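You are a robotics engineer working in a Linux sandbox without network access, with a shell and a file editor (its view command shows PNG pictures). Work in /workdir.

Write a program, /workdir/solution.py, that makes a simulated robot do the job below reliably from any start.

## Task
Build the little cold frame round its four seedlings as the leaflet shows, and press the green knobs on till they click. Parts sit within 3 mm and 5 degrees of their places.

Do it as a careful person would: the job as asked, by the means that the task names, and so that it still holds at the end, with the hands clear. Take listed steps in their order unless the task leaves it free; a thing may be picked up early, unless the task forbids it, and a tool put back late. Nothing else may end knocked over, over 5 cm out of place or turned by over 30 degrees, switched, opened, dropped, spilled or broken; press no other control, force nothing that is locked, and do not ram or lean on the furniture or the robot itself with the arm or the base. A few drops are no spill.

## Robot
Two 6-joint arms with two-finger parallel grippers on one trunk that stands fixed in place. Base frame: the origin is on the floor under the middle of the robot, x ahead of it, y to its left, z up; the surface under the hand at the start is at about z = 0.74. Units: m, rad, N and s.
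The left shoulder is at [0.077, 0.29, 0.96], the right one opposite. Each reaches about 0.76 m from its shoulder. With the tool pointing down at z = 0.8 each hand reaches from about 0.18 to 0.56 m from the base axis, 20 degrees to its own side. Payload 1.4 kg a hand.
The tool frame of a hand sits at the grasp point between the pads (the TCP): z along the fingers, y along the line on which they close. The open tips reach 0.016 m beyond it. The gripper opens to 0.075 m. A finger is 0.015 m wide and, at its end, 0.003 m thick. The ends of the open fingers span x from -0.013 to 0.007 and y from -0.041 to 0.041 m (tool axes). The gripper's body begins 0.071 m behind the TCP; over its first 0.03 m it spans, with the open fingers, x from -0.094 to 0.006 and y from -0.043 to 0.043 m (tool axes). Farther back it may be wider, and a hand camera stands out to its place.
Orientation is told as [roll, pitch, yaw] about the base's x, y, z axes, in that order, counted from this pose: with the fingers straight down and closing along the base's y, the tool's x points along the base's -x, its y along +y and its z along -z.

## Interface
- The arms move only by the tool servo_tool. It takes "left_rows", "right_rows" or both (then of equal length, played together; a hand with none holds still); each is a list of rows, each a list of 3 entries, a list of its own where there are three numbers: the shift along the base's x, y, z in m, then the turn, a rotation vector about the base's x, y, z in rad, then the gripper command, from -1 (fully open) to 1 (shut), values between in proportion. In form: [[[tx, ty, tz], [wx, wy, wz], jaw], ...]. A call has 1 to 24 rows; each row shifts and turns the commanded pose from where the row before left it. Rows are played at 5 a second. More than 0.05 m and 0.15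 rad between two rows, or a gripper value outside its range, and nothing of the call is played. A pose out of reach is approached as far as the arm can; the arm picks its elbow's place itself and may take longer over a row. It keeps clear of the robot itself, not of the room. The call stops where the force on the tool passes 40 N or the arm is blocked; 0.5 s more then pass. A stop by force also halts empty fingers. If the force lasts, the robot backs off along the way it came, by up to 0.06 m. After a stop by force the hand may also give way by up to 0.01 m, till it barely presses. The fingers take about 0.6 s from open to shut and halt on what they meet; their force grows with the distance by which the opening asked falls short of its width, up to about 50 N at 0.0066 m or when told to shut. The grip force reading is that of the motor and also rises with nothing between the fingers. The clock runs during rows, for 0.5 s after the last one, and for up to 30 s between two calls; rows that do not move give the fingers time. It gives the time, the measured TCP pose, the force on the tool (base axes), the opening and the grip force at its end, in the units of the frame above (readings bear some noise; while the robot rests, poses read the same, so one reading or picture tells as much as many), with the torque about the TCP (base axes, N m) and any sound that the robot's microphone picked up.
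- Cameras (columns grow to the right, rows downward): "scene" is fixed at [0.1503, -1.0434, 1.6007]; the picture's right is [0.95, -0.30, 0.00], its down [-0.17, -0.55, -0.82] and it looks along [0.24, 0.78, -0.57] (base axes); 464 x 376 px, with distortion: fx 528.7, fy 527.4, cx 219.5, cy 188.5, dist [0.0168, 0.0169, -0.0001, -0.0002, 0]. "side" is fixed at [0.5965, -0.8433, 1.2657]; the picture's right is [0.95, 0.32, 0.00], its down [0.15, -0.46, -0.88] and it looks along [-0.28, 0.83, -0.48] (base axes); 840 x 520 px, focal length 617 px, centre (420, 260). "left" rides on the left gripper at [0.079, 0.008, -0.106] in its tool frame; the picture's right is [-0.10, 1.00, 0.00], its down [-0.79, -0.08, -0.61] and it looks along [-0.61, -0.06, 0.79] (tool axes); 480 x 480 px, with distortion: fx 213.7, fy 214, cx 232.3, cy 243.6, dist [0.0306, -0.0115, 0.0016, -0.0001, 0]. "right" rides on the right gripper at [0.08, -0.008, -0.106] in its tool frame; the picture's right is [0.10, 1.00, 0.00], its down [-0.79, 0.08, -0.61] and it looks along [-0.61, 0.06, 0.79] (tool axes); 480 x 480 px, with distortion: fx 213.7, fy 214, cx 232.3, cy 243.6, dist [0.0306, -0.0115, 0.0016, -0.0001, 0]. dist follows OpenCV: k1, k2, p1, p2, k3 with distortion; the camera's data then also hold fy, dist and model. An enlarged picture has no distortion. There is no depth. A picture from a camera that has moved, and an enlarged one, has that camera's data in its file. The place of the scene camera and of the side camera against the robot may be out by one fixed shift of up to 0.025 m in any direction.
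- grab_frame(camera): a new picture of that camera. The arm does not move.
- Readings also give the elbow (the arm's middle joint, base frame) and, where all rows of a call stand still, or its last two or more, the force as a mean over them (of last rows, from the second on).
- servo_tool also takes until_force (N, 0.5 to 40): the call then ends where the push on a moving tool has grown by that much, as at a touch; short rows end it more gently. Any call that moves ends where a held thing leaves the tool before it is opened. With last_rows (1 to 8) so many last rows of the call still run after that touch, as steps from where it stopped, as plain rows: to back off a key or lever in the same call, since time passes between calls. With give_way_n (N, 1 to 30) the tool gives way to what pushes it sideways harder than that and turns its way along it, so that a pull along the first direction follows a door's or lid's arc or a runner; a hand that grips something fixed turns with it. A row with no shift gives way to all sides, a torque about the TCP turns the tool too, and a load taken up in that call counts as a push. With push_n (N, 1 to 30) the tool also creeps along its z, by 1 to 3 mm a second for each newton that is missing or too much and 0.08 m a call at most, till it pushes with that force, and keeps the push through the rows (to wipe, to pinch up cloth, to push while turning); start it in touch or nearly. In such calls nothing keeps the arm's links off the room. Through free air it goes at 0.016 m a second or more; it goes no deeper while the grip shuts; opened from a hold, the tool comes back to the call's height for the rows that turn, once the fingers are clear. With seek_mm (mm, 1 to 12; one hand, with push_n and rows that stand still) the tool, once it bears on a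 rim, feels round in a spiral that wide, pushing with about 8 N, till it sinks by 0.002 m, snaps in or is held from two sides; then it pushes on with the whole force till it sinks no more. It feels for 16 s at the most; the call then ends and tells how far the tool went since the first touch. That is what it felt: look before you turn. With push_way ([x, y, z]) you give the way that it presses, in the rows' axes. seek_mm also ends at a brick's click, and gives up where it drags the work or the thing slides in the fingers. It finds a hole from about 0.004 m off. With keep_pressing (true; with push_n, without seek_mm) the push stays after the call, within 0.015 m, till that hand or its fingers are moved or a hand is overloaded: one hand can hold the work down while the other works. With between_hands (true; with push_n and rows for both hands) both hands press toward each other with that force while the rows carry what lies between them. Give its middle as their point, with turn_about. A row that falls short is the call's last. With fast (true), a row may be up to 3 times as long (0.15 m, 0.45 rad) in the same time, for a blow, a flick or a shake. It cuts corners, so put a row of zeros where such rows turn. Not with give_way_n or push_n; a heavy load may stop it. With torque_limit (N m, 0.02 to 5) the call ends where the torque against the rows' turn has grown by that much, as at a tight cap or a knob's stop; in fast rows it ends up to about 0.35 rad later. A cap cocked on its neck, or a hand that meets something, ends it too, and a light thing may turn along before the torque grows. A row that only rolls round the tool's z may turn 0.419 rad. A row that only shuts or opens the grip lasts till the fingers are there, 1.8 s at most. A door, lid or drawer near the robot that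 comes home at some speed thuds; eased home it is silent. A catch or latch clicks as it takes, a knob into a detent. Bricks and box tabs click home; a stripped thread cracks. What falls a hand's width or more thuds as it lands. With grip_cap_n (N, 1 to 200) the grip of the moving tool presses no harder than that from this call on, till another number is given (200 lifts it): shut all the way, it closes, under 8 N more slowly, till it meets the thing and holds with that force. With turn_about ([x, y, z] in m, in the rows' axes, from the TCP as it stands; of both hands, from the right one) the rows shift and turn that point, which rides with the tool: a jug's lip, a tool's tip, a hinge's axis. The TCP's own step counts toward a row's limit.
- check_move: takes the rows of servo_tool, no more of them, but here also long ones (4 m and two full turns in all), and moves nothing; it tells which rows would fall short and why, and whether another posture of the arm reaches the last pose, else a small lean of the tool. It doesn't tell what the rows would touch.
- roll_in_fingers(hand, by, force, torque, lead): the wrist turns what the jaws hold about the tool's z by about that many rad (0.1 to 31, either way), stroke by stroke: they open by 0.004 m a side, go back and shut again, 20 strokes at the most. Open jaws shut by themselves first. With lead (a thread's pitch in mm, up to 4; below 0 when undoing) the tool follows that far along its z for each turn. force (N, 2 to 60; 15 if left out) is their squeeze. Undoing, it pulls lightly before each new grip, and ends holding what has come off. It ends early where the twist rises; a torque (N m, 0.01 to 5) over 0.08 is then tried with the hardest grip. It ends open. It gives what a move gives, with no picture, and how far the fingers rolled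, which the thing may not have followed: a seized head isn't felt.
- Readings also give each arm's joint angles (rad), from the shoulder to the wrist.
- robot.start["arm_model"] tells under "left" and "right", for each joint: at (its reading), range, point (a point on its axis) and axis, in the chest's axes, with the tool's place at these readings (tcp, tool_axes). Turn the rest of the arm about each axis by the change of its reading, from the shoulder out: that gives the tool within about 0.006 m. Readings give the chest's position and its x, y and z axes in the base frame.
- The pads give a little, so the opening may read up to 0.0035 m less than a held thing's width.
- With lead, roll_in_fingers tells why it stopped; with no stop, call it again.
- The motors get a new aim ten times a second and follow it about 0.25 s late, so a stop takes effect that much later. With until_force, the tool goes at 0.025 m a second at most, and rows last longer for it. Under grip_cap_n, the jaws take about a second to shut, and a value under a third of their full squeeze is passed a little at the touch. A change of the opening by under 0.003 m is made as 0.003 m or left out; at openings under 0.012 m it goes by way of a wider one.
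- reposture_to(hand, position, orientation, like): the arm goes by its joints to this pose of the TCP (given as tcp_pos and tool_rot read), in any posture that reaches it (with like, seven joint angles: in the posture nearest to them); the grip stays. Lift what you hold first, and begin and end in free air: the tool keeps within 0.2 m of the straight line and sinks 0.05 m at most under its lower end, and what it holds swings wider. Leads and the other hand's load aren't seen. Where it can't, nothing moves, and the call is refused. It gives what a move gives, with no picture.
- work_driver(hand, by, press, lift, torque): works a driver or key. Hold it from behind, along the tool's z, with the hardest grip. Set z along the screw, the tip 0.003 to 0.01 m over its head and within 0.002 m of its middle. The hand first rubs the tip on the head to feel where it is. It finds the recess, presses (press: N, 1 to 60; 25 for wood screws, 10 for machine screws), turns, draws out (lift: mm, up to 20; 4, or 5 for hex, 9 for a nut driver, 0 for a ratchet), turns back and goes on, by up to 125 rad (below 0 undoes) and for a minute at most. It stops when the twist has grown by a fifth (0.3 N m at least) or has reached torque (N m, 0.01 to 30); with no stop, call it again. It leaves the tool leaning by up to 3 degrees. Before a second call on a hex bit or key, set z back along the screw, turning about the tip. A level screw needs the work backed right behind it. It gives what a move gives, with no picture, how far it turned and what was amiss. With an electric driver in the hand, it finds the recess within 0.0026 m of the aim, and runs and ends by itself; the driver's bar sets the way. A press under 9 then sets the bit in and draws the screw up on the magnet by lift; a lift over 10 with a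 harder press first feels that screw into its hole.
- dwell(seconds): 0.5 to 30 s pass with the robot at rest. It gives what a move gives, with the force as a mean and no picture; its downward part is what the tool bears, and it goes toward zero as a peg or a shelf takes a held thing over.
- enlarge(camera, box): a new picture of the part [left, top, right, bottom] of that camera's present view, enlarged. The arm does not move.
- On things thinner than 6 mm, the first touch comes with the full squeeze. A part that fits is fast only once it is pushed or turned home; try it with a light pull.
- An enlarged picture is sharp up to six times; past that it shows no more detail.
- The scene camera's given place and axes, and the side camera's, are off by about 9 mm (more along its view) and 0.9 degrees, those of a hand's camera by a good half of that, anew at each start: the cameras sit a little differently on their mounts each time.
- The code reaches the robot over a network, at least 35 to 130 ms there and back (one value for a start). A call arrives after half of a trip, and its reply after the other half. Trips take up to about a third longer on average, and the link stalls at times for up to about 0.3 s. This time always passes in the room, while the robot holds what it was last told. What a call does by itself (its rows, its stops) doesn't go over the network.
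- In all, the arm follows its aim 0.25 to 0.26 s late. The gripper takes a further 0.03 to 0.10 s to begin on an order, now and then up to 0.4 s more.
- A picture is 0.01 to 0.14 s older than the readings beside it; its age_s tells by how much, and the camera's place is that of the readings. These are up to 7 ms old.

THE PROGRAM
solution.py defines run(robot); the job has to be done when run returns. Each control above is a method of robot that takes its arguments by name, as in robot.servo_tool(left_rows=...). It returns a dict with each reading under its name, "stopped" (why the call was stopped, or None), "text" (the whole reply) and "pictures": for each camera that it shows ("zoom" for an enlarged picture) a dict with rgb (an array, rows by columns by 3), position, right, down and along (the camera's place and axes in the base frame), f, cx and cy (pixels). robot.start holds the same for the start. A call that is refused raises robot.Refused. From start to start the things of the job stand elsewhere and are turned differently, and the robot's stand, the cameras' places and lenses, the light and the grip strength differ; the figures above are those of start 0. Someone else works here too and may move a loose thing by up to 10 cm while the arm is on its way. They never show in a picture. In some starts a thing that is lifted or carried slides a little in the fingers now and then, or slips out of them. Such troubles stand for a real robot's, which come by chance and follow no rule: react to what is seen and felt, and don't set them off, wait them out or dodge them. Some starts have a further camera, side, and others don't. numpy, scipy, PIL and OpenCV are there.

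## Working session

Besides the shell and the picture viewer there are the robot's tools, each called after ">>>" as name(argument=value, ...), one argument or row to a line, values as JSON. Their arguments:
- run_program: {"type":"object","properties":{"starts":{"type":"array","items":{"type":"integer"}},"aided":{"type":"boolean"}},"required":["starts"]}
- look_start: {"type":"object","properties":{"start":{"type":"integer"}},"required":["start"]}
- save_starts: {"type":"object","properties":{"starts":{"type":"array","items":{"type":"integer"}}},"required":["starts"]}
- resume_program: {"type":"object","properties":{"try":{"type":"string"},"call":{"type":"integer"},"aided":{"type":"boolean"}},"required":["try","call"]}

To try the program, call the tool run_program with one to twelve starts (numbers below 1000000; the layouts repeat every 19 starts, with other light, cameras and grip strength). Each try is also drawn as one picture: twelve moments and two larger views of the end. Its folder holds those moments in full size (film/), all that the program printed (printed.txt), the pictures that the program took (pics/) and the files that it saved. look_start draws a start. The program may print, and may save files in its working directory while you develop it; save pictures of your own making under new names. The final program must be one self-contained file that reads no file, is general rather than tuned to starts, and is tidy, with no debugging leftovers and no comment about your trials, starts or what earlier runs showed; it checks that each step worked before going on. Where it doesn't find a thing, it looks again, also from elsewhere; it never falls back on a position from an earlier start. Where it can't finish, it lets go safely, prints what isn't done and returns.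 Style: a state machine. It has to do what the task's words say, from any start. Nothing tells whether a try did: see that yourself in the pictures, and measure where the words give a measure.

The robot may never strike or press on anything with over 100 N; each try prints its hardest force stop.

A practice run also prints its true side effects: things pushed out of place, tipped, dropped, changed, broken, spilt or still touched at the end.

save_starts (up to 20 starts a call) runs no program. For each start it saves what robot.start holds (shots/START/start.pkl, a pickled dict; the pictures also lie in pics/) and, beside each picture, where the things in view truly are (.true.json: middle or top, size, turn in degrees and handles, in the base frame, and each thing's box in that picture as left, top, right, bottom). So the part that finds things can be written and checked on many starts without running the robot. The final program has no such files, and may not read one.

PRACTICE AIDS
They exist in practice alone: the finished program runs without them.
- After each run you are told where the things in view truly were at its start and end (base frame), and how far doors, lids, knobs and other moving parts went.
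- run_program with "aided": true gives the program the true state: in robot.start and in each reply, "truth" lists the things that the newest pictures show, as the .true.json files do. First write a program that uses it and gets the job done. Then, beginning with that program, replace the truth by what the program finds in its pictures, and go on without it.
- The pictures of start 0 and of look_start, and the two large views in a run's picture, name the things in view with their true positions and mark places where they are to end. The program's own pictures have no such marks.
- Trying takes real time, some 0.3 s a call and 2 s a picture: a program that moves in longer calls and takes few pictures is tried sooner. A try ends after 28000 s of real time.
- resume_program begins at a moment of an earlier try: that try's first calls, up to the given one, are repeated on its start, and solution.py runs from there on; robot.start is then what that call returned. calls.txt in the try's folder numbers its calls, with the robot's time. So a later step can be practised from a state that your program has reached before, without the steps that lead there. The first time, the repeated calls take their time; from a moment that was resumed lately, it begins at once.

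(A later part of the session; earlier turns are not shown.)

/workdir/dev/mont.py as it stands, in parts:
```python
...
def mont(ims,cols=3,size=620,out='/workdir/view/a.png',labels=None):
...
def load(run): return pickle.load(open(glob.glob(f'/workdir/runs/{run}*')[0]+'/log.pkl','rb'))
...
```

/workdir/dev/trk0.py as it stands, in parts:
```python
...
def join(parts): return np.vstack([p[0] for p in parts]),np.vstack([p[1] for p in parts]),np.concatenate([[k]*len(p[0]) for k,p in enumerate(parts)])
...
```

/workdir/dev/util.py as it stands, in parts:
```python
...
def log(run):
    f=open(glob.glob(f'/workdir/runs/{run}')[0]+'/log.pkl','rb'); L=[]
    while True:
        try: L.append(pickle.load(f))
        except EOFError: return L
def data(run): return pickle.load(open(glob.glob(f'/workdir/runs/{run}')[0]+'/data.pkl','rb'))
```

```bash
cd /workdir; cat src/d_arm.py
```

```text
from c_vision import *

# ----------------------------------------------------------------------------
# The arms: kinematics, solids and motion.
# ----------------------------------------------------------------------------

UPPER_ARM, FOREARM, WRIST, ELBOW_BEND = 0.264, 0.2522, 0.0739, 0.2402
FINGER_TIP = shift(0.044, 0, 0.1664)
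LOWER = np.array([-2.583, -1.536, 0.035, -1.536, 0.035, -2.059])
UPPER = np.array([3.019, 2.059, 3.054, 1.536, 3.107, 2.059])
DOWN = turn('y', np.pi)
SHOULDER = shift(z=0.96)
OPEN = 0.075

FINGER_SECTIONS = [((-8, 7), 3, 16), ((-23, 8), 5, -2), ((-40, 10), 8, -20), ((-58, 11), 14, -35),
                   ((-92, 13), 18, -49), ((-92, 13), 18, -62)]
FINGER = Shape([np.vstack([grid(x, (0, y), [z]) for x, y, z in pair]) for pair in zip(FINGER_SECTIONS, FINGER_SECTIONS[1:])],
               spacing=7)
PALM = Shape([block((-94, 12), 48, (-95, -53)), drum((-190, 31), (-95, 31), x=-44), block((-14, 70), 12, (-112, -100)),
              carry(shift(79, 0, -106) @ turn('y', -0.66), block(12, 20, 12))], spacing=14)
LINKS = [Shape([block(40, 40, (-40, 300))], spacing=40), Shape([block(42, 36, (-30, 280))], spacing=25),
         Shape([block((-92, 36), 36, (-30, 108))], spacing=20)]


def chain(side, joints):
    """Poses of the upper arm, the forearm, the wrist and the tool. The side is 1 on the right and -1 on the left."""
    q = np.moveaxis(joints, -1, 0)
    upper = shift(0.06, -0.3 * side) @ SHOULDER @ turn('z', side * q[0]) @ shift(0.02) @ turn('y', q[1])
    fore = upper @ shift(z=UPPER_ARM) @ turn('y', q[2] - ELBOW_BEND)
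    wrist = fore @ shift(z=FOREARM) @ turn('y', q[3] + ELBOW_BEND)
    return upper, fore, wrist, wrist @ shift(z=WRIST) @ turn('x', side * (q[4] - np.pi / 2)) @ turn('z', side * q[5]) @ FINGER_TIP


def solve(side, tool):
    """Joint angles for a pose of the tool, and by how much the arm could stretch farther."""
    hand = inverse(shift(0.06, -0.3 * side) @ SHOULDER) @ tool @ inverse(FINGER_TIP)
    swing = np.arctan2(hand[..., 1, 3], hand[..., 0, 3])
    hand = turn('z', -swing) @ hand
    sway, pitch = -np.arcsin(hand[..., 1, 2].clip(-1, 1)), np.arctan2(hand[..., 0, 2], hand[..., 2, 2]) % (2 * np.pi)
    roll = heading(turn('x', -sway) @ turn('y', -pitch) @ hand)
    out, up = hand[..., 0, 3] - 0.02 - WRIST * np.sin(pitch), hand[..., 2, 3] - WRIST * np.cos(pitch)
    span = np.hypot(out, up)
    elbow = np.arccos(((span ** 2 - UPPER_ARM ** 2 - FOREARM ** 2) / (2 * UPPER_ARM * FOREARM)).clip(-1, 1))
    lift = np.arctan2(out, up) - np.arctan2(FOREARM * np.sin(elbow), UPPER_ARM + FOREARM * np.cos(elbow))
    joints = [side * swing, lift, elbow + ELBOW_BEND, pitch - lift - elbow - ELBOW_BEND, side * sway + np.pi / 2, side * roll]
    return np.stack(joints, -1), UPPER_ARM + FOREARM - span


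def hand_pose(point, bearing, tilt):
    """The tool at the point, leaning from the vertical so that the fingers point toward the bearing."""
    return shift(*np.moveaxis(np.asarray(point), -1, 0)) @ turn('z', bearing) @ turn('y', -tilt) @ DOWN


def finger_poses(opening):
    return shift(y=opening / 2), shift(y=-opening / 2) @ np.diag([1.0, -1.0, 1.0, 1.0])


STAND = Thing('stand', np.eye(4), Shape([block((-170, 167), 440, (810, 862)), block((-75, 0), 40, (860, 1600)),
                                         block((10, 110), (250, 350), (860, 1000)),
                                         block((10, 110), (-350, -250), (860, 1000))], spacing=200))

# What the readings leave out: joint offsets, the joints' give under the hand's weight, the seat of the
# camera, and the seat of the arm.
OFFSETS, GIVE, CAMERA_SEAT, ARM_SEAT = slice(0, 6), slice(6, 10), slice(10, 16), slice(16, 19)
ERROR_SIZES = np.array([0.035] * 6 + [0.03] * 4 + [0.005] * 3 + [0.008] * 3 + [0.006, 0.01, 0.01])


def levers(side, joints):
    """How far the hand's weight hangs out from each of the four joints that bear it."""
    upper, fore, wrist, tool = chain(side, joints)
    weight = (tool @ shift(-0.04, 0, -0.1))[..., :3, 3]
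    pivots = [(upper, 1), (fore, 1), (wrist, 1), (wrist @ shift(z=WRIST), 0)]
    return np.stack([np.cross(pose[..., :3, axis], weight - pose[..., :3, 3])[..., 2] * (-1 if axis else -side)
                     for pose, axis in pivots], -1)


class Arm:
    """One arm. Joints and poses are the true ones, as far as the calibration knows, unless named as read."""

    def __init__(self, robot, name):
        self.robot, self.name, self.side = robot, name, 1 if name == 'right' else -1
        self.reading, self.errors = robot.start, np.zeros(len(ERROR_SIZES))
        self.lens = {key: robot.start['pictures'][name][key] for key in ('f', 'cx', 'cy')}
        self.size = robot.start['pictures'][name]['rgb'].shape[0]
        self.command = chain(self.side, self.read_joints())[3]
        self.given_mount = inverse(self.command) @ camera_pose(robot.start['pictures'][name])
        self.opening, self.table_colour = self.read('width'), None
        self.held, self.hold = None, None
        self.postures = self.sample_postures()

    def read(self, key):
        return self.reading[f'{self.name}_{key}']

    def read_joints(self):
        return np.delete(self.read('joint angles'), 2)

    def bend(self, joints, errors):
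        sag = levers(self.side, joints) * errors[GIVE]
        return errors[OFFSETS] + np.insert(sag, [0, 4], 0, axis=-1)

    @staticmethod
    def seat(errors):
        return SHOULDER @ twist([0, 0, *errors[ARM_SEAT], 0]) @ inverse(SHOULDER)

    def camera_at(self, read_joints, errors):
        tool = self.seat(errors) @ chain(self.side, read_joints + self.bend(read_joints, errors))[3]
        return tool @ self.given_mount @ twist(errors[CAMERA_SEAT])

    @property
    def joints(self):
        return self.read_joints() + self.bend(self.read_joints(), self.errors)

    @property
    def mount(self):
        return self.given_mount @ twist(self.errors[CAMERA_SEAT])

    @property
    def tool(self):
        return self.frames(self.joints)[3]

    def frames(self, joints):
        return [self.seat(self.errors) @ pose for pose in chain(self.side, joints)]

    def as_read(self, joints):
        return joints - self.bend(joints - self.errors[OFFSETS], self.errors)

    def slack(self, joints):
        """The least angle left to a joint's stop or to the stretched elbow."""
        aim = self.as_read(joints)
        return np.minimum(np.minimum(aim - LOWER, UPPER - aim).min(-1), aim[..., 2] - ELBOW_BEND - 0.08)

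    def posture(self, tool):
        """Joints for a pose of the tool, and their slack, which is below 0 where the pose is out of reach."""
        joints, spare = solve(self.side, inverse(self.seat(self.errors)) @ tool)
        return joints, np.where(spare > 0, self.slack(joints), spare - 0.1)

    def sample_postures(self):
        """A stock of postures over the table to choose viewpoints from."""
        draw = np.random.default_rng(0).uniform((-1.2, 0.18, 0.83, -2.1, -0.3, -0.6), (1.4, 0.6, 1.16, 2.1, 0.9, 0.6), (40000, 6))
        swing, radius, height, bearing, tilt, sway = draw.T
        swing = swing * self.side
        points = np.stack([0.06 + radius * np.cos(swing), radius * np.sin(swing) - 0.3 * self.side, height], 1)
        joints, slack = self.posture(hand_pose(points, swing + bearing, tilt) @ turn('x', sway))
        return joints[(slack > 0.12) & (points[:, 0] > 0.22) & (abs(points[:, 1]) < 0.5)]

    def parts(self, joints=None, opening=None):
        """The fingers, the palm and the links, as things."""
        *links, tool = self.frames(self.joints if joints is None else joints)
        fingers = finger_poses(max(self.read('width'), 0) if opening is None else opening)
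        return ([Thing('finger', tool @ pose, FINGER) for pose in fingers] + [Thing('palm', tool, PALM)]
                + [Thing('link', pose, shape) for pose, shape in zip(links, LINKS)])

    def skin(self, joints, opening=None, load=None):
        """Points on the hand, the wrist, the forearm and the load (a shape and its pose in the hand)."""
        parts = self.parts(joints, opening)
        points = [carry(part.pose, part.shape.skin) for part in parts[:3] + parts[4:]]
        if load is not None:
            points.append(carry(parts[2].pose @ load[1], load[0].skin))
        return np.concatenate(points, -2)

    @property
    def load(self):
        return (self.held.shape, self.hold) if self.held else None

    def call(self, control, **arguments):
        self.reading = getattr(self.robot, control)(**arguments)
        if self.held:
            self.held.pose = self.tool @ self.hold
        return self.reading

    def play(self, aims, speed=1.0, **options):
        """Leads the commanded pose through the aims. Tells why the arm stopped, if it did."""
        jaw = float(np.clip(1 - 2 * self.opening / OPEN, -1, 1))
        rows = []
        for aim in aims:
            step = step_between(self.command, aim)
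            count = int(max(norm(step[:3]) / 0.049, norm(step[3:]) / 0.147) / speed) + 1
            rows += [[(step[:3] / count).tolist(), (step[3:] / count).tolist(), jaw]] * count
            self.command = aim
        for first in range(0, len(rows), 24):
            stop = self.call('servo_tool', **{f'{self.name}_rows': rows[first:first + 24]}, **options)['stopped']
            if stop:
                self.command = chain(self.side, self.read_joints())[3]
                return stop
        return None

    def swing_to(self, joints, speed=1.0):
        """A straight move of the joints."""
        start, end = solve(self.side, self.command)[0], self.as_read(joints)
        poses = chain(self.side, np.linspace(start, end, 200))[3]
        steps = step_between(poses[:-1], poses[1:])
        rows = np.cumsum(np.maximum(norm(steps[:, :3]) / 0.044, norm(steps[:, 3:]) / 0.132)) / speed
        cuts = np.searchsorted(rows, np.linspace(0, rows[-1], int(rows[-1]) + 2)[1:-1])
        return self.play([*poses[cuts + 1], poses[-1]], speed)

    def grip(self, opening, **options):
        self.opening = opening
        self.play([self.command], **options)

    def room(self, joints, obstacles):
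        points = self.skin(joints, load=self.load)
        return clearance(points, obstacles)

    def route(self, goal, obstacles, margin=0.015):
        """The shortest chain of straight joint moves to the goal that keeps clear, or None."""
        ends, weights = np.stack([self.joints, goal]), np.array([3, 3, 2, 1.3, 1, 0.7])
        tight = self.room(ends, obstacles)

        def clear(path):
            away = norm(self.frames(path)[3][:, None, :3, 3] - self.frames(ends)[3][:, :3, 3])
            needed = np.minimum((tight - 0.002 + 0.15 * away).min(1), margin)
            level = self.held is None or lean(self.frames(path)[3] @ self.hold) < max(25 * DEG, lean(self.held.pose) + 0.1)
            return (self.room(path, obstacles) >= needed) & level

        def passable(start, end):
            count = int(norm((end - start) * weights) / 0.1) + 3
            path = np.linspace(start, end, count)
            return all(clear(path[k::4]).all() for k in (2, 0, 1, 3) if k < count)

        if passable(*ends):
            return [goal]
        random = np.random.default_rng(0)
        for scatter in (0.06, 0.15, 0.3):
            blend = random.uniform(-0.3, 1.3, (150, 1)).clip(0, 1)
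            nodes = ends[0] + blend * (ends[1] - ends[0]) + random.normal(0, scatter, (150, 6)) / weights * 2
            nodes[:, 1:3] -= random.uniform(0, 0.25 + scatter, (150, 2)) * (1, 0.5)
            nodes = nodes[self.slack(nodes) > 0.02]
            nodes = np.vstack([ends, nodes[clear(nodes)][:60]])
            lengths, checked = norm((nodes[:, None] - nodes) * weights) + 0.5, {(0, 1): False}
            lengths[0, 1] = np.inf
            while len(checked) < 150:
                before = dijkstra(lengths, indices=0, return_predecessors=True)[1]
                order = [1]
                while order[0] > 0:
                    order.insert(0, before[order[0]])
                if order[0] < 0:
                    break
                for leg in zip(order, order[1:]):
                    if leg not in checked:
                        checked[leg] = passable(*nodes[list(leg)])
                    if not checked[leg]:
                        lengths[leg] = np.inf
                        break
                else:
                    return list(nodes[order[1:]])
        return None
```

```bash
cd /workdir; cat src/e_bench.py; cat dev/build.py dev/suffix.py dev/x_survey.py dev/util.py dev/truth.py
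```

```text
from d_arm import *

# ----------------------------------------------------------------------------
# The bench: both arms, the things on the table, and ways to look at them.
# ----------------------------------------------------------------------------

PARKED = np.array([-0.5, 0.0, 1.55, 1.4, np.pi / 2, -0.5])
UNSEEN = Thing('unseen', np.eye(4), Shape([block((170, 900), 800, (740, 890)),
                                           np.vstack([block((520, 900), 800, [740] * 2), block((670, 900), 800, [1000] * 2)])],
                                          spacing=400))


class Trouble(Exception):
    """A step did not work."""


def camera_doubt(thing, view, size=1.0):
    """The freedom that an error of the arm's pose leaves to a thing that its camera sees."""
    return size * spread(1.5, 1.5, 1.5, 0.3, 0.3, 0.3, about=inverse(thing.pose) @ view.pose)


class Bench:
    def __init__(self, robot):
        self.arms = [Arm(robot, 'left'), Arm(robot, 'right')]
        self.things = [UNSEEN]
        self.base = None

    def other(self, arm):
        return self.arms[arm is self.arms[0]]

    def obstacles(self, arm):
        return [thing for thing in self.things if thing is not arm.held] + [STAND] + self.other(arm).parts()

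    def travel(self, arm, joints):
        legs = arm.route(joints, self.obstacles(arm))
        if legs is None:
            raise Trouble(f'the {arm.name} arm finds no clear way')
        for leg in legs:
            stop = arm.swing_to(leg)
            if stop:
                raise Trouble(f'the {arm.name} arm was stopped on its way: {stop}')

    def park(self, arm):
        if abs(arm.joints - PARKED).max() > 0.15:
            self.travel(arm, PARKED)

    def look(self, arm, points=None, margin=12):
        """A view from the arm's camera, enlarged to the points."""
        pose, low, high = arm.tool @ arm.mount, np.zeros(2), np.full(2, float(arm.size))
        if points is not None:
            pixels = project(arm.lens, pose, points)[0].clip(0, arm.size)
            half = np.clip(np.ptp(pixels, axis=0).max() / 2 + margin, 50, arm.size / 2)
            middle = np.clip((pixels.min(0) + pixels.max(0)) / 2, half, arm.size - half)
            low, high = middle - half, middle + half
        picture = arm.robot.enlarge(camera=arm.name, box=[int(v) for v in (*low, *high)])['pictures']['zoom']
        parts = arm.parts()[:3] + self.other(arm).parts()
        screens = [carry(part.pose, solid) for part in parts for solid in part.shape.solids[:2 if part is parts[2] else None]]
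        view = View(picture, pose, screens, arm.table_colour)
        if points is None:
            view.measure_table()
            arm.table_colour = view.table_colour
        return view

    def in_sight(self, arm, postures, points):
        """For each posture and point: whether the camera has it clear of the fingers, and how far away it is."""
        cameras = arm.frames(postures)[3] @ arm.mount
        pixels = project(arm.lens, cameras, points)[0] / arm.size
        limit = np.clip(0.42 + 0.9 * (abs(pixels[..., 0] - 0.5) - 0.15), 0.42, 0.6)
        shown = (abs(pixels[..., 0] - 0.5) < 0.46) & (pixels[..., 1] > 0.04) & (pixels[..., 1] < limit)
        return shown, norm(points - cameras[:, None, :3, 3])

    def first_clear(self, arm, postures, costs):
        """The cheapest of the postures in which the arm has room."""
        order = np.argsort(costs)[:np.isfinite(costs).sum()]
        for first in range(0, min(len(order), 1500), 20):
            batch = order[first:first + 20]
            roomy = batch[arm.room(postures[batch], self.obstacles(arm)) > 0.025]
            if len(roomy):
                return roomy[0]
        return None

    def cover(self, arm, points, count):
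        """Postures that together show the points from near by, each from several places."""
        postures = arm.postures[arm.frames(arm.postures)[3][:, 2, 3] > 0.98]
        shown, distance = self.in_sight(arm, postures, points)
        eyes, chosen = (arm.frames(postures)[3] @ arm.mount)[:, :3, 3], []
        steepness = (eyes[:, 2:] - points[:, 2]) / distance
        worth, need = shown * ramp(distance, 0.8, 0.5) * ramp(steepness, 0.45, 0.8), np.ones(len(points))
        for _ in range(count):
            fresh = np.all([norm(eyes - eyes[k]) > 0.1 for k in chosen], axis=0)
            chosen.append(self.first_clear(arm, postures, -(worth @ need) * fresh))
            need *= 1 - 0.6 * worth[chosen[-1]]
        return postures[chosen]

    def tour(self, arm, postures):
        """Takes the arm to each of the postures, always to the nearest one next."""
        left = list(postures)
        while left:
            self.travel(arm, left.pop(int(np.argmin(norm(np.array(left) - arm.joints)))))
            yield

    def sight_base(self, view):
        """The base's pose as a view from an arm that is not yet calibrated has it, or None."""
        found = search(SHAPES['base'], [view], level=TABLE + BOARD * MM, count=1)[0][0]
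        for yaw in (0, 90, 12, -12, 45, -45):
            pose = found @ turn('z', yaw * DEG)
            ray = unit((inverse(pose) @ view.pose)[:3, 3])
            freedom = np.c_[spread(8, 8, 8, 3, 3, 4), np.r_[0.03 * ray, 0, 0, 0]]
            pose, share = fit(Thing('base', pose), [view], freedom)
            if share > 0.75:
                return pose
        return None

    def varied_postures(self, arm, count):
        """Postures that show the whole base and differ as much as they can."""
        shown, distance = self.in_sight(arm, arm.postures, self.base.corners())
        steep = (arm.frames(arm.postures)[3] @ arm.mount)[:, 2, 3] - TABLE > 0.55 * distance.mean(1)
        postures = arm.postures[shown.all(1) & steep & (distance.mean(1) < 0.5)]
        apart, chosen = norm(postures - postures.mean(0)), []
        for _ in range(count):
            chosen.append(postures[self.first_clear(arm, postures, -apart)])
            apart = np.min([norm((postures - joints) * (2, 2, 2, 2, 2, 0.7)) for joints in chosen], axis=0)
        return chosen

    def calibrate(self, sightings):
        """Finds the arms' errors and the base's place from (arm, read joints, base in the camera). Gives the misfits."""
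        def unpack(values):
            errors = dict(zip(self.arms, values[3:].reshape(2, -1) * ERROR_SIZES))
            return shift(*values[:2], TABLE + BOARD * MM) @ turn('z', values[2]), errors

        def misfits(values):
            base, errors = unpack(values)
            poses = [arm.camera_at(joints, errors[arm]) @ seen for arm, joints, seen in sightings]
            return untwist(inverse(base) @ np.array(poses)) / ([0.8 * MM] * 3 + [0.15 * DEG] * 3)

        start = np.r_[self.base.pose[:2, 3], heading(self.base.pose), np.ravel([arm.errors / ERROR_SIZES for arm in self.arms])]
        values = least_squares(lambda v: np.r_[misfits(v).ravel(), v[3:]], start, loss='soft_l1', f_scale=2.5, x_scale='jac').x
        self.base.pose, errors = unpack(values)
        for arm in self.arms:
            arm.errors = errors[arm]
        return misfits(values)
import glob,re,sys
src=''.join(re.sub(r'^from [a-z]_\w+ import \*\n','\n',open(f).read()) for f in sorted(glob.glob('/workdir/src/[a-z]_*.py')))
for extra in sys.argv[1:]: src+=open(f'/workdir/dev/{extra}.py').read()
open('/workdir/solution.py','w').write(src); compile(src,'solution.py','exec'); print(src.count('\n'),'lines')


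# ---- development harness ----
import os, pickle, time, sys, builtins
np.set_printoptions(precision=2, suppress=True, linewidth=170)


class Recorder:
    def __init__(self, robot):
        self.r, self.start, self.Refused, self.n = robot, robot.start, robot.Refused, 0
        self.truth = robot.start.get('truth')
        self.file = open('log.pkl', 'wb')
        pickle.dump(('start', {}, dict(robot.start)), self.file)

    def __getattr__(self, name):
        def call(**kw):
            reply = getattr(self.r, name)(**kw)
            self.n += 1
            self.clock = reply.get('clock', getattr(self, 'clock', 0))
            pickle.dump((name, kw, dict(reply)), self.file)
            self.file.flush()
            return reply
        return call


def overlay(view, things, others=(), scale=1):
    im = cv2.resize((view.rgb * (0.7 + 0.3 * view.clear[..., None])).astype(np.uint8), None, fx=scale, fy=scale, interpolation=cv2.INTER_CUBIC)
    for t in things:
        e = visible_edges(t, view, [o for o in others if o.kind != t.kind or norm(o.pose[:3, 3] - t.pose[:3, 3]) > .012])
        if len(e):
            for p in view.project(carry(t.pose, e[:, :3]))[0]:
                cv2.circle(im, tuple(np.clip((p + .5) * scale * 8 - 4, -1e5, 1e5).astype(int)), 5, (255, 0, 255), -1, cv2.LINE_AA, 3)
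    return im


def run(robot):
    robot = Recorder(robot); t0 = time.time()
    b = Bench(robot); data = dict(survey=[], cal=[], fing=[], moves=[], close=[])
    call = Arm.call
    def logged(arm, control, **kw):
        before = arm.read_joints(); r = call(arm, control, **kw)
        if len(kw[arm.name + '_rows']) < 24: data['moves'].append((arm.name, solve(arm.side, arm.command)[0], before, arm.read_joints(), r['stopped']))
        return r
    Arm.call = logged
    for arm in b.arms: b.park(arm)
    sightings = []
    for arm in b.arms:
        arm.grip(0.0)
        ys = np.arange(-0.1, 0.6, 0.04) * -arm.side
        for _ in b.tour(arm, b.cover(arm, grid(np.arange(0.24, 0.8, 0.04), ys, [TABLE]), 4)):
            v = b.look(arm); pose = b.sight_base(v)
            if pose is not None and b.base is None: b.base = Thing('base', upright(pose, .762))
            data['survey'].append((arm.name, arm.read_joints(), v.picture, v.clear > 0.5))
        arm.grip(OPEN)
        for _ in b.tour(arm, b.varied_postures(arm, 7)):
            v = b.look(arm, b.base.corners(), 25); pose = b.sight_base(v)
            if pose is None: print('no base'); continue
            if abs(untwist(inverse(b.base.pose) @ pose)[5]) > 1.5: pose = pose @ turn('z', np.pi)
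            pose, sh = fit(Thing('base', pose), [v], spread(5, 5, 5, 2, 2, 2))
            sightings.append((arm, arm.read_joints(), inverse(v.pose) @ pose)); data['cal'].append((arm.name, arm.read_joints(), v.picture, sightings[-1][2], sh))
            if len(sightings) % 7 in (2, 0): m = b.calibrate(sightings)
        for w in (OPEN, 0.03, 0):
            if w < OPEN: arm.grip(w)
            v = b.look(arm, carry(arm.tool, block((-10, 7), 42, (-15, 16)) * MM))
            data['fing'].append((arm.name, arm.read('width'), v.picture))
        b.park(arm)
    m = b.calibrate(sightings)
    print('rms', np.sqrt((m ** 2).mean(0)))
    data.update(errors={a.name: a.errors for a in b.arms}, base=b.base.pose, mount={a.name: a.given_mount for a in b.arms})
    pickle.dump(data, open('data.pkl', 'wb')); print('real', time.time() - t0, 'clock', robot.clock, 'cpu', time.process_time(), t0)
import sys,time,glob,pickle; sys.path.insert(0,'/workdir/src')
import importlib,os
_last=sorted(glob.glob('/workdir/src/[a-z]_*.py'))[-1]
globals().update({k:v for k,v in vars(importlib.import_module(os.path.basename(_last)[:-3])).items() if not k.startswith('__')})
from mont import mont
import truth
exec(open('/workdir/dev/suffix.py').read())
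def log(run):
    f=open(glob.glob(f'/workdir/runs/{run}')[0]+'/log.pkl','rb'); L=[]
    while True:
        try: L.append(pickle.load(f))
        except EOFError: return L
def data(run): return pickle.load(open(glob.glob(f'/workdir/runs/{run}')[0]+'/data.pkl','rb'))
import json,glob,pickle,numpy as np
def things(i):
    th={}
    for f in sorted(glob.glob(f'/workdir/shots/{i}/pics/*.true.json')):
        for t in json.load(open(f))['things']:
            th[(t['name'],tuple(t['centre']))]=t
    out={}
    for k,t in th.items(): out.setdefault(k[0],[]).append(t)
    return out
def start(i): return pickle.load(open(f'/workdir/shots/{i}/start.pkl','rb'))
```

```bash
cd /workdir; cat dev/m5.py; cat dev/mont.py; cat dev/m_fing.py | head -80; cat dev/m_err2.py; ls start0/pics shots/0/pics; cat shots/0/pics/000_scene.true.json | head -c 2500
```

```text
from util import *
def views(run):
    L=log(run); D=data(run); b=Bench(type('R',(),dict(start=L[0][2]))); A={a.name:a for a in b.arms}; V=[]
    for h,q,p,clear in D['survey']:
        v=View(p,A[h].camera_at(q,D['errors'][h])); v.clear=clear.astype(np.float32); v.measure_table(); V.append(v)
    return V,D
if __name__=='__main__':
  ims=[]
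  for s in (4,9,13,15):
    V,D=views(f'009_start{s}'); things=[]; t0=time.time(); print('start',s)
    for kind,n in [('leaflet',1),('base',1),('frame',1),('post rack',1),('pane rack',1),('lid',2),('pot',4),('knob',4)]:
        out=[]
        for k,(pose,sc) in enumerate(search(SHAPES[kind],V,level=TABLE+(.022 if kind=='base' else 0),count=n+2)):
            t=Thing(kind,pose); t.pose,sh=fit(t,V,spread(4,4,0,0,0,4 if t.shape.symmetry else 0),things); out.append('%.2f/%.2f(%.0f)'%(sc,sh,1000*norm(t.pose[:3,3]-pose[:3,3])))
            if k<n: things.append(t)
        print('  ',kind,*out)
    print(time.time()-t0)
    if s in(4,15): ims+=[overlay(v,things)[:330] for v in V]
  cv2.imwrite('/workdir/view/a.png',np.vstack([np.hstack(ims[k:k+4]) for k in range(0,16,4)])[...,::-1])
import sys,pickle,cv2,numpy as np,glob
def mont(ims,cols=3,size=620,out='/workdir/view/a.png',labels=None):
    cells=[]
    for k,im in enumerate(ims):
        s=size/max(im.shape[:2]); r=cv2.resize(im,None,fx=s,fy=s,interpolation=cv2.INTER_CUBIC if s>1 else cv2.INTER_AREA)
        c=np.zeros((size,size,3),np.uint8); c[:r.shape[0],:r.shape[1]]=r[:size,:size]
        if labels: cv2.putText(c,str(labels[k]),(4,16),0,0.55,(255,0,255),2)
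        cells.append(c)
    while len(cells)%cols: cells.append(cells[0]*0)
    cv2.imwrite(out,np.vstack([np.hstack(cells[i:i+cols]) for i in range(0,len(cells),cols)])[:,:,::-1])
def load(run): return pickle.load(open(glob.glob(f'/workdir/runs/{run}*')[0]+'/log.pkl','rb'))
if __name__=='__main__':
    L=load(sys.argv[1]); idx=eval(sys.argv[2]) if len(sys.argv)>2 else range(len(L))
    mont([L[i]['pic']['rgb'] for i in idx],int(sys.argv[3]) if len(sys.argv)>3 else 3,int(sys.argv[4]) if len(sys.argv)>4 else 620,sys.argv[5] if len(sys.argv)>5 else '/workdir/view/a.png',labels=[f"{i} {L[i]['tag']}" for i in idx])
from trk0 import *; from mont import *
np.set_printoptions(precision=1,suppress=True,linewidth=170)
L=load('007')
for h,I in(('left',[14,15,16,17]),('right',[20,21,22,23])):
    Tt,Tc=L[I[0]]['pic']['est'][h]; C=inv(Tt)@Tc; print(h,C[:3,3]*1000)
    Rc=C[:3,:3]; W=[.075,.04,.02,0]
    for phi in np.radians(np.r_[28:34:.5,34:50:1.5]):
        d=np.array([-np.sin(phi),0,np.cos(phi)]); s=np.arange(-.45,.45,.0002); rows=[]
        for i,w in zip(I,W):
            v=View(L[i]['pic']); uv=v.px((d+s[:,None]*[0,1,0])@Rc); g=v.sample(uv[None])[0]
            inside=(uv>1).all(1)&(uv<478).all(1)
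            m=(g[:,0]-g[:,2]<40)&(g[:,0]<125)&inside; k=np.flatnonzero(np.diff(m.astype(int)))
            e=s[k]; ok=inside[k]&inside[k+1]
            rows.append((w,e,ok))
        res=[]
        for nm,j,sg in(('outL',0,-1),('outR',-1,1),('inL',1,-1),('inR',-2,1)):
            pts=[(w,e[j]) for w,e,ok in rows if len(e)==(4 if w else 2) and ok[j] and (w or nm[0]=='o')]
            if len(pts)>=2+(phi<.7):
                a,b=np.polyfit([p[0]/2*sg for p in pts],[p[1] for p in pts],1); rho=1/a
                X=C[:3,3]+rho*(d+b*np.array([0,1,0])); res.append(f'{nm} {X*1000}')
        if res: print('%.1f'%np.degrees(phi),*res)
from trk0 import *; import pickle
from scipy.optimize import least_squares
np.set_printoptions(precision=2,suppress=True,linewidth=170)
out=pickle.load(open('cal.pkl','rb'))
def moments(q):
    a1,a2,a3=q[1],q[1]+q[2]-BEND,q[1]+q[2]+q[3]
    m4=0.17*np.sin(a3)*0.9; m3=m4+np.sin(a2)*0.252*1.9; m2=m3+np.sin(a1)*0.264*3
    return np.array([m2,m3,m4])*9.81
for run in ('006_start6','006_start7'):
  for h in('left','right'):
    E=[e for e in out if e['run']==run and e['h']==h and e['tag']=='cal']
    for a,b in zip(E,E[1:]): b['s']=np.tanh((b['q']-a['q'])/.02)
    E=E[1:]
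    M0=[inv(fk(h,e['q']))@e['C0'] for e in E]
    Mm=pose(Rot.from_matrix([m[:3,:3] for m in M0]).mean().as_matrix(),np.mean([m[:3,3] for m in M0],0))
    for mode in (0,1,2,3):
        def f(x,raw=False):
            r=[]
            for e in E:
                q=e['q']+x[:6]+np.r_[0,x[15:18]*moments(e['q'])*.01,0,0]
                if mode==1: q=q+x[18:24]*e['s']
                if mode==3: q=q+x[18:24]*(e['q']-[.5,0,1.6,1.2,1.57,0])
                C=fk(h,q)@Mm@delta(x[6:12]); Cm=e['B']@delta([x[12],x[13],0,0,0,x[14]])@inv(e['B'])@e['C']
                if mode>=2: C=pose(np.eye(3),[0,0,.96])@pose(rv([x[24],x[25],0]),[0,0,x[26]-.0])@pose(np.eye(3),[0,0,-.96])@C
                X=inv(C)@e['B'][:,3]; Xm=inv(Cm)@e['B'][:,3]
                r.append(np.r_[C[:3,:3]@(X-Xm)[:3]*1000,np.degrees(rlog(Cm[:3,:3]@C[:3,:3].T))])
            r=np.array(r)
            if raw: return r
            return np.r_[(r/[.5,.5,.5,.1,.1,.1]).ravel(),x/np.r_[[.05]*6,[.004]*3,[.008]*3,.0004,.0004,.005,[1]*3,[.02]*6,.02,.02,.005]]
        s=least_squares(f,np.zeros(27),loss='soft_l1'); r=f(s.x,True)
        print(run[-1],h,mode,'rms',np.sqrt((r**2).mean(0)),'mount',s.x[6:9]*1000,'comp',s.x[15:18],'bl',np.degrees(s.x[18:24]),np.degrees(s.x[24:26]))
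shots/0/pics:
000_left.json
000_left.png
000_left.true.json
000_right.json
000_right.png
000_right.true.json
000_scene.json
000_scene.png
000_scene.true.json
000_side.json
000_side.png
000_side.true.json

start0/pics:
000_left.json
000_left.png
000_right.json
000_right.png
000_scene.json
000_scene.png
000_side.json
000_side.png
{"time_s": 0.0, "things": [{"name": "frame base", "centre": [0.434, 0.069, 0.751], "size": [0.23, 0.17, 0.022], "yaw": -81.0, "tilt": 0, "foot_top_z": [0.74, 0.762], "box": [161, 151, 254, 218]}, {"name": "potted seedling", "centre": [0.565, -0.408, 0.776], "size": [0.046, 0.046, 0.072], "yaw": 4.0, "tilt": 0, "foot_top_z": [0.74, 0.812], "box": [317, 276, 340, 311]}, {"name": "potted seedling", "centre": [0.555, -0.266, 0.776], "size": [0.046, 0.046, 0.072], "yaw": 143.0, "tilt": 0, "foot_top_z": [0.74, 0.812], "box": [287, 232, 307, 265]}, {"name": "potted seedling", "centre": [0.723, -0.251, 0.776], "size": [0.046, 0.046, 0.072], "yaw": -22.0, "tilt": 0, "foot_top_z": [0.74, 0.812], "box": [352, 214, 372, 246]}, {"name": "potted seedling", "centre": [0.365, -0.383, 0.776], "size": [0.046, 0.046, 0.072], "yaw": 34.0, "tilt": 0, "foot_top_z": [0.74, 0.812], "box": [219, 289, 242, 324]}, {"name": "corner post", "centre": [0.425, -0.125, 0.814], "size": [0.022, 0.022, 0.134], "yaw": -166.0, "tilt": 0, "foot_top_z": [0.747, 0.881], "box": [216, 184, 229, 228]}, {"name": "corner post", "centre": [0.438, -0.179, 0.814], "size": [0.022, 0.022, 0.134], "yaw": 104.0, "tilt": 0, "foot_top_z": [0.747, 0.881], "box": [229, 197, 242, 242]}, {"name": "corner post", "centre": [0.452, -0.234, 0.814], "size": [0.022, 0.022, 0.134], "yaw": -166.0, "tilt": 0, "foot_top_z": [0.747, 0.881], "box": [242, 210, 256, 256]}, {"name": "corner post", "centre": [0.466, -0.288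, 0.814], "size": [0.022, 0.022, 0.134], "yaw": 104.0, "tilt": 0, "foot_top_z": [0.747, 0.881], "box": [255, 226, 271, 272]}, {"name": "short pane", "centre": [0.516, 0.361, 0.791], "size": [0.117, 0.004, 0.091], "yaw": -91.0, "tilt": 2, "foot_top_z": [0.746, 0.837], "box": [206, 100, 212, 136]}, {"name": "short pane", "centre": [0.556, 0.36, 0.791], "size": [0.117, 0.004, 0.091], "yaw": -91.0, "tilt": 2, "foot_top_z": [0.746, 0.837], "box": [214, 92, 225, 134]}, {"name": "long pane", "centre": [0.596, 0.36, 0.791], "size": [0.177, 0.004, 0.091], "yaw": -91.0, "tilt": 2, "foot_top_z": [0.746, 0.837], "box": [223, 88, 241, 137]}, {"name": "long pane", "centre": [0.636, 0.359, 0.791], "size": [0.177, 0.004, 0.091], "yaw": -91.0, "tilt": 2, "foot_top_z": [0.746, 0.837], "box": [235, 85, 253, 135]}, {"name": "top frame", "centre": [0.354, 0.36, 0.748], "size": [0.22, 0.16, 0.016], "yaw": -88.0, "tilt": 0, "foot_top_z": [0.74, 0.756], "handles": [[0.354, 0.36, 0.748]], "box": [124, 113, 175, 160]}, {"name": "frame li
```

View /workdir/start0/pics/000_side.png

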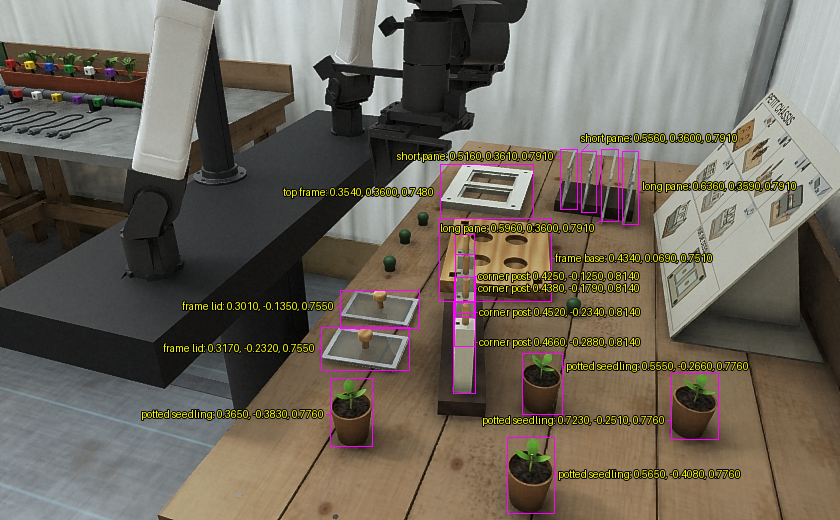

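```bash
cd /workdir/dev; python - <<'E'
from mont import *
L=load('007')
print([(i,l['tag']) for i,l in enumerate(L)])
mont([L[i]['pic']['rgb'] for i in (26,29,32,38,44,50)],3,520,labels=[f"{i} {L[i]['tag']}" for i in (26,29,32,38,44,50)])
E
```

```text
[(0, 'cal'), (1, 'cal'), (2, 'cal'), (3, 'cal'), (4, 'cal'), (5, 'cal'), (6, 'cal'), (7, 'cal'), (8, 'cal'), (9, 'cal'), (10, 'cal'), (11, 'cal'), (12, 'cal'), (13, 'cal'), (14, 'fing left 0.075'), (15, 'fing left 0.04'), (16, 'fing left 0.02'), (17, 'fing left 0'), (18, 'shut'), (19, 'open'), (20, 'fing right 0.075'), (21, 'fing right 0.04'), (22, 'fing right 0.02'), (23, 'fing right 0'), (24, 'shut'), (25, 'open'), (26, 'post above'), (27, 'post at'), (28, 'post held'), (29, 'post side'), (30, 'post scene'), (31, 'gripper side'), (32, 'post side'), (33, 'post scene'), (34, 'gripper side'), (35, 'post side'), (36, 'post scene'), (37, 'gripper side'), (38, 'rack socket'), (39, 'rack'), (40, 'pane above'), (41, 'pane at'), (42, 'pane held'), (43, 'rack'), (44, 'pane side'), (45, 'pane scene'), (46, 'pane side'), (47, 'pane scene'), (48, 'pane side'), (49, 'pane scene'), (50, 'knob'), (51, ''), (52, '')]
```

View /workdir/view/a.png

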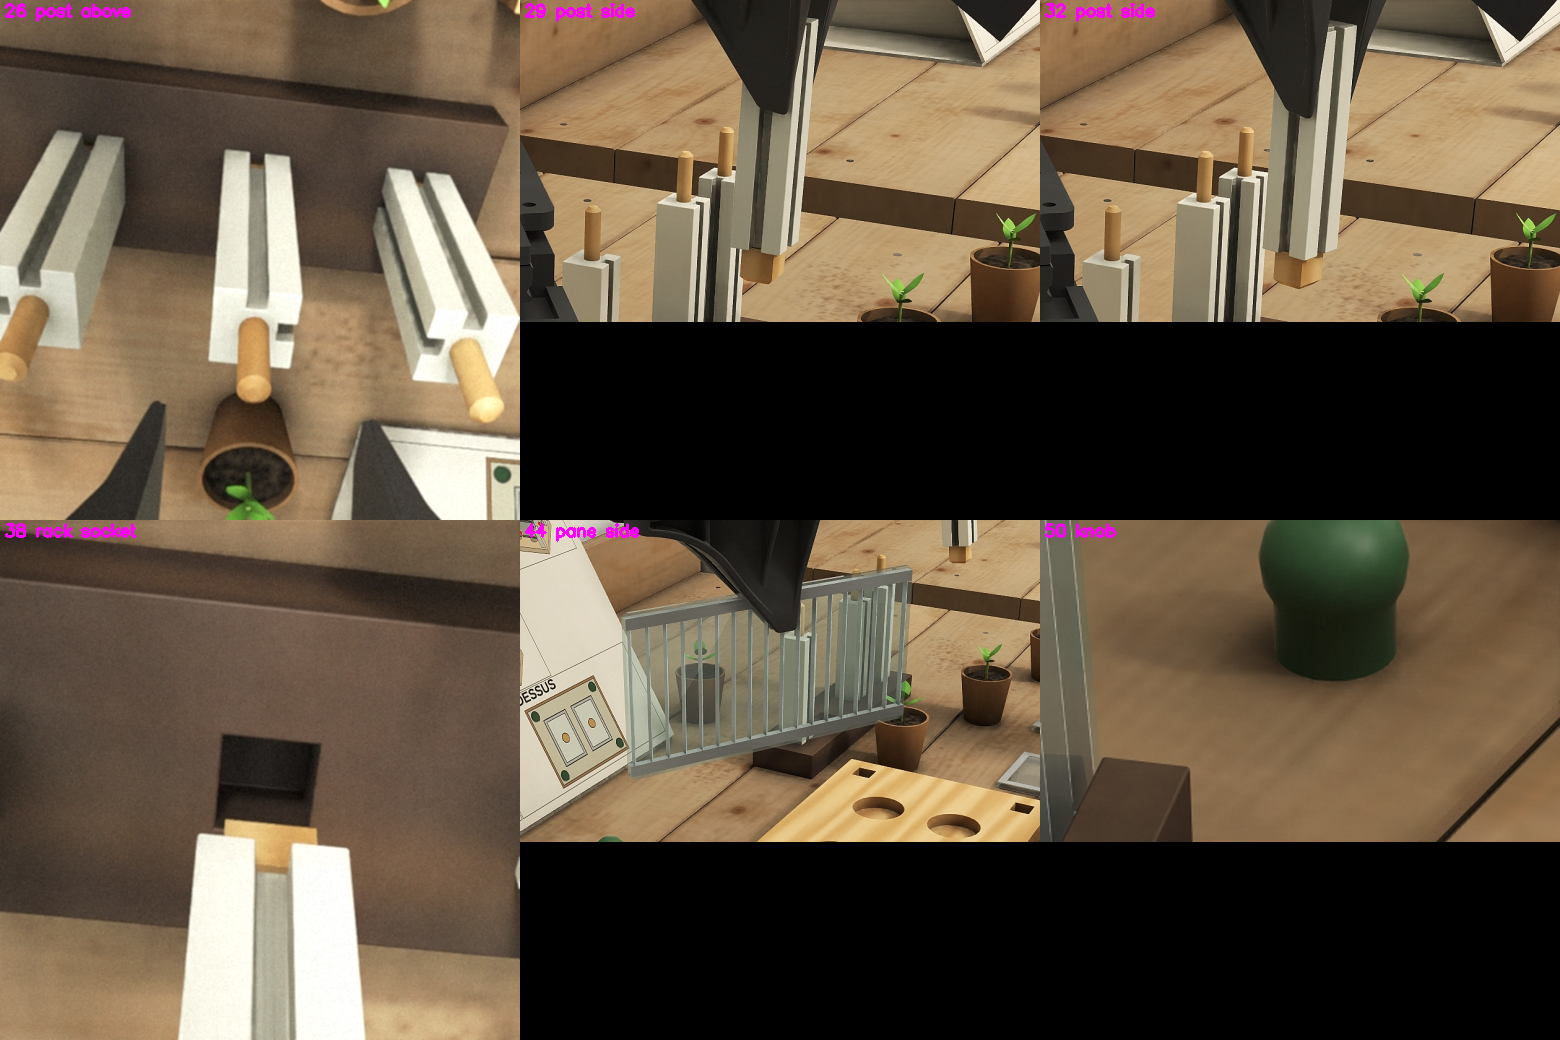

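```bash
cd /workdir/dev; python - <<'E'
from util import *
np.set_printoptions(precision=1,suppress=True,linewidth=170)
for s in (4,9,13,15):
    D=data(f'009_start{s}')
    for h in ('left','right'):
        M=[m for m in D['moves'] if m[0]==h]
        lag=np.array([m[1]-m[3] for m in M]); d=np.array([m[3]-m[2] for m in M])
        out=[]
        for j in range(6):
            k=abs(d[:,j])>0.03
            A=np.c_[np.ones(k.sum()),np.sign(d[k,j])]; x=np.linalg.lstsq(A,lag[k,j],rcond=None)[0]
            out.append('%5.1f %4.1f (%.1f)'%(x[0]*1e3,x[1]*1e3,1e3*np.std(lag[k,j]-A@x)))
        print(s,h[0],len(M),' | '.join(out))
L=log('009_start4')
for n,kw,r in L[1:12]:
    print(n,{k:(len(v) if k.endswith('rows') else v) for k,v in kw.items()},r.get('clock'),{k:v['rgb'].shape for k,v in r.get('pictures',{}).items()})
print(L[1][2]['text']); print(L[1][2].keys())
E
```

```text
4 l 16  -0.1  2.5 (2.0) |   0.9  4.3 (5.8) |   0.9  3.8 (11.7) |  -2.0  7.9 (6.9) |   0.7  5.1 (2.4) |   0.5  6.3 (2.9)
4 r 17   1.7 -0.0 (2.4) |  -0.5  2.5 (2.8) |   0.1  2.2 (3.1) |   1.1  4.2 (3.7) |   0.7  4.5 (4.0) |   0.3  4.6 (1.6)
9 l 16   1.5 -0.5 (4.5) |   7.3  5.1 (7.5) |  -7.9  3.9 (11.7) |   0.2  5.5 (7.9) |   0.2  4.7 (2.2) |   4.9 -0.5 (6.0)
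9 r 17   0.6  0.8 (2.8) |   0.9  5.3 (6.7) |  -2.8  3.8 (14.9) |   1.0  7.1 (10.0) |   0.6  5.3 (2.7) |   0.4  5.3 (3.7)
13 l 16   1.1  3.1 (3.8) |   4.7  2.8 (4.2) |  -8.7  2.7 (7.3) |   6.1  4.1 (5.8) |  -1.6  5.7 (2.7) |   0.8  7.2 (3.6)
13 r 17  -0.8  0.7 (3.9) |  -0.6  4.1 (3.6) |  -0.8  2.0 (5.5) |   1.3  6.6 (3.9) |  -0.7  6.1 (2.5) |   2.0  5.5 (3.3)
15 l 17   2.2  2.7 (6.2) |  -1.1  3.5 (4.7) |   5.8  0.5 (8.9) |  -4.3  4.7 (5.1) |   1.4  5.0 (4.2) |   3.6  8.0 (6.6)
15 r 17   0.0  0.5 (3.0) |  -0.1  3.3 (7.2) |  -3.8  5.1 (15.8) |   0.9  3.0 (10.0) |  -0.0  5.3 (3.3) |  -0.9  8.0 (2.7)
servo_tool {'left_rows': 3} 1.4 {}
servo_tool {'right_rows': 3} 2.6 {}
servo_tool {'left_rows': 1} 3.8 {}
servo_tool {'left_rows': 5} 5.7 {}
enlarge {'camera': 'left', 'box': [0, 0, 480, 480]} None {'zoom': (480, 480, 3)}
servo_tool {'left_rows': 9} 8.2 {}
enlarge {'camera': 'left', 'box': [0, 0, 480, 480]} None {'zoom': (480, 480, 3)}
servo_tool {'left_rows': 5} 10.1 {}
enlarge {'camera': 'left', 'box': [0, 0, 480, 480]} None {'zoom': (480, 480, 3)}
servo_tool {'left_rows': 24} 15.6 {}
enlarge {'camera': 'left', 'box': [0, 0, 480, 480]} None {'zoom': (480, 480, 3)}
clock: 1.4
left_tcp_pos: [0.2893, 0.4481, 1.0447]
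left_tool_rot: [0.092, -0.168, -0.002]
left_wrist_force: [0.2, 0.0, -0.3]
left_ft_torque: [0.03, -0.03, 0.0]
left_width: 0.0749
left_grasp_force: 0.1
left_joint angles: [-0.496, 0.003, 0.0, 1.552, 1.396, 1.573, -0.49]
left_elbow: [0.0781, 0.3099, 1.2239]
right_tcp_pos: [0.2362, -0.4923, 0.9614]
right_tool_rot: [-0.01, 0.003, -0.007]
right_wrist_force: [0.3, -0.2, 0.3]
right_ft_torque: [0.02, -0.02, -0.01]
right_width: 0.0749
right_grasp_force: 0.1
right_joint angles: [-0.712, 0.077, 0.0, 1.82, 1.241, 1.58, -0.707]
right_elbow: [0.091, -0.326, 1.2231]
left joints allow a turn about the tool's z of: [1.571, -2.793]
chest position: [0.0001, -0.0002, 0.9599]
chest axes: [[1.0, 0.0, 0.0], [0.0, 1.0, 0.0], [0.0, 0.0, 1.0]]
dict_keys(['stopped', 'text', 'clock', 'left_tcp_pos', 'left_tool_rot', 'left_wrist_force', 'left_ft_torque', 'left_width', 'left_grasp_force', 'left_joint angles', 'left_elbow', 'right_tcp_pos', 'right_tool_rot', 'right_wrist_force', 'right_ft_torque', 'right_width', 'right_grasp_force', 'right_joint angles', 'right_elbow', "left joints allow a turn about the tool's z of", 'chest position', 'chest axes', 'truth', 'pictures'])
```

```bash
cd /workdir/dev; python - <<'E'
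from mont import *
L=load('007')
I=(28,40,41,42,43,14)
mont([L[i]['pic']['rgb'] for i in I],3,520,labels=[f"{i} {L[i]['tag']}" for i in I])
E
cat m_tip.py
```

```text
from pfit import *
L=load('007')
ims=[]
for i in (14,15,16,17,20,21,22,23):
    e=L[i]; h=e['cam']; v=View(e['pic']); T,C=e['pic']['est'][h]; M=inv(C)@T; w=e['read'][h+'_width']
    for s in(-1,1):
        if w<.01 and s>0: continue
        pts=np.array([[7,0,16],[7,3,16],[-8,0,16],[7,4.7,-2],[7,0,-2]])/1000; pts[:,1]=s*(pts[:,1]+w/2)
        u=v.px(tf(M,pts)); c=np.round(u[0]).astype(int)+[0,25]
        im=cv2.getRectSubPix(v.rgb.astype(np.uint8),(100,100),tuple(map(float,c+.5))); im=cv2.resize((255*(im/255.)**.6).astype(np.uint8),None,fx=4,fy=4,interpolation=cv2.INTER_CUBIC)
        for p in u: cv2.circle(im,tuple(np.round((p-c+49.5)*4-.5).astype(int)),2,(255,0,255),-1)
        ims.append(im)
mont(ims,5,380)
```

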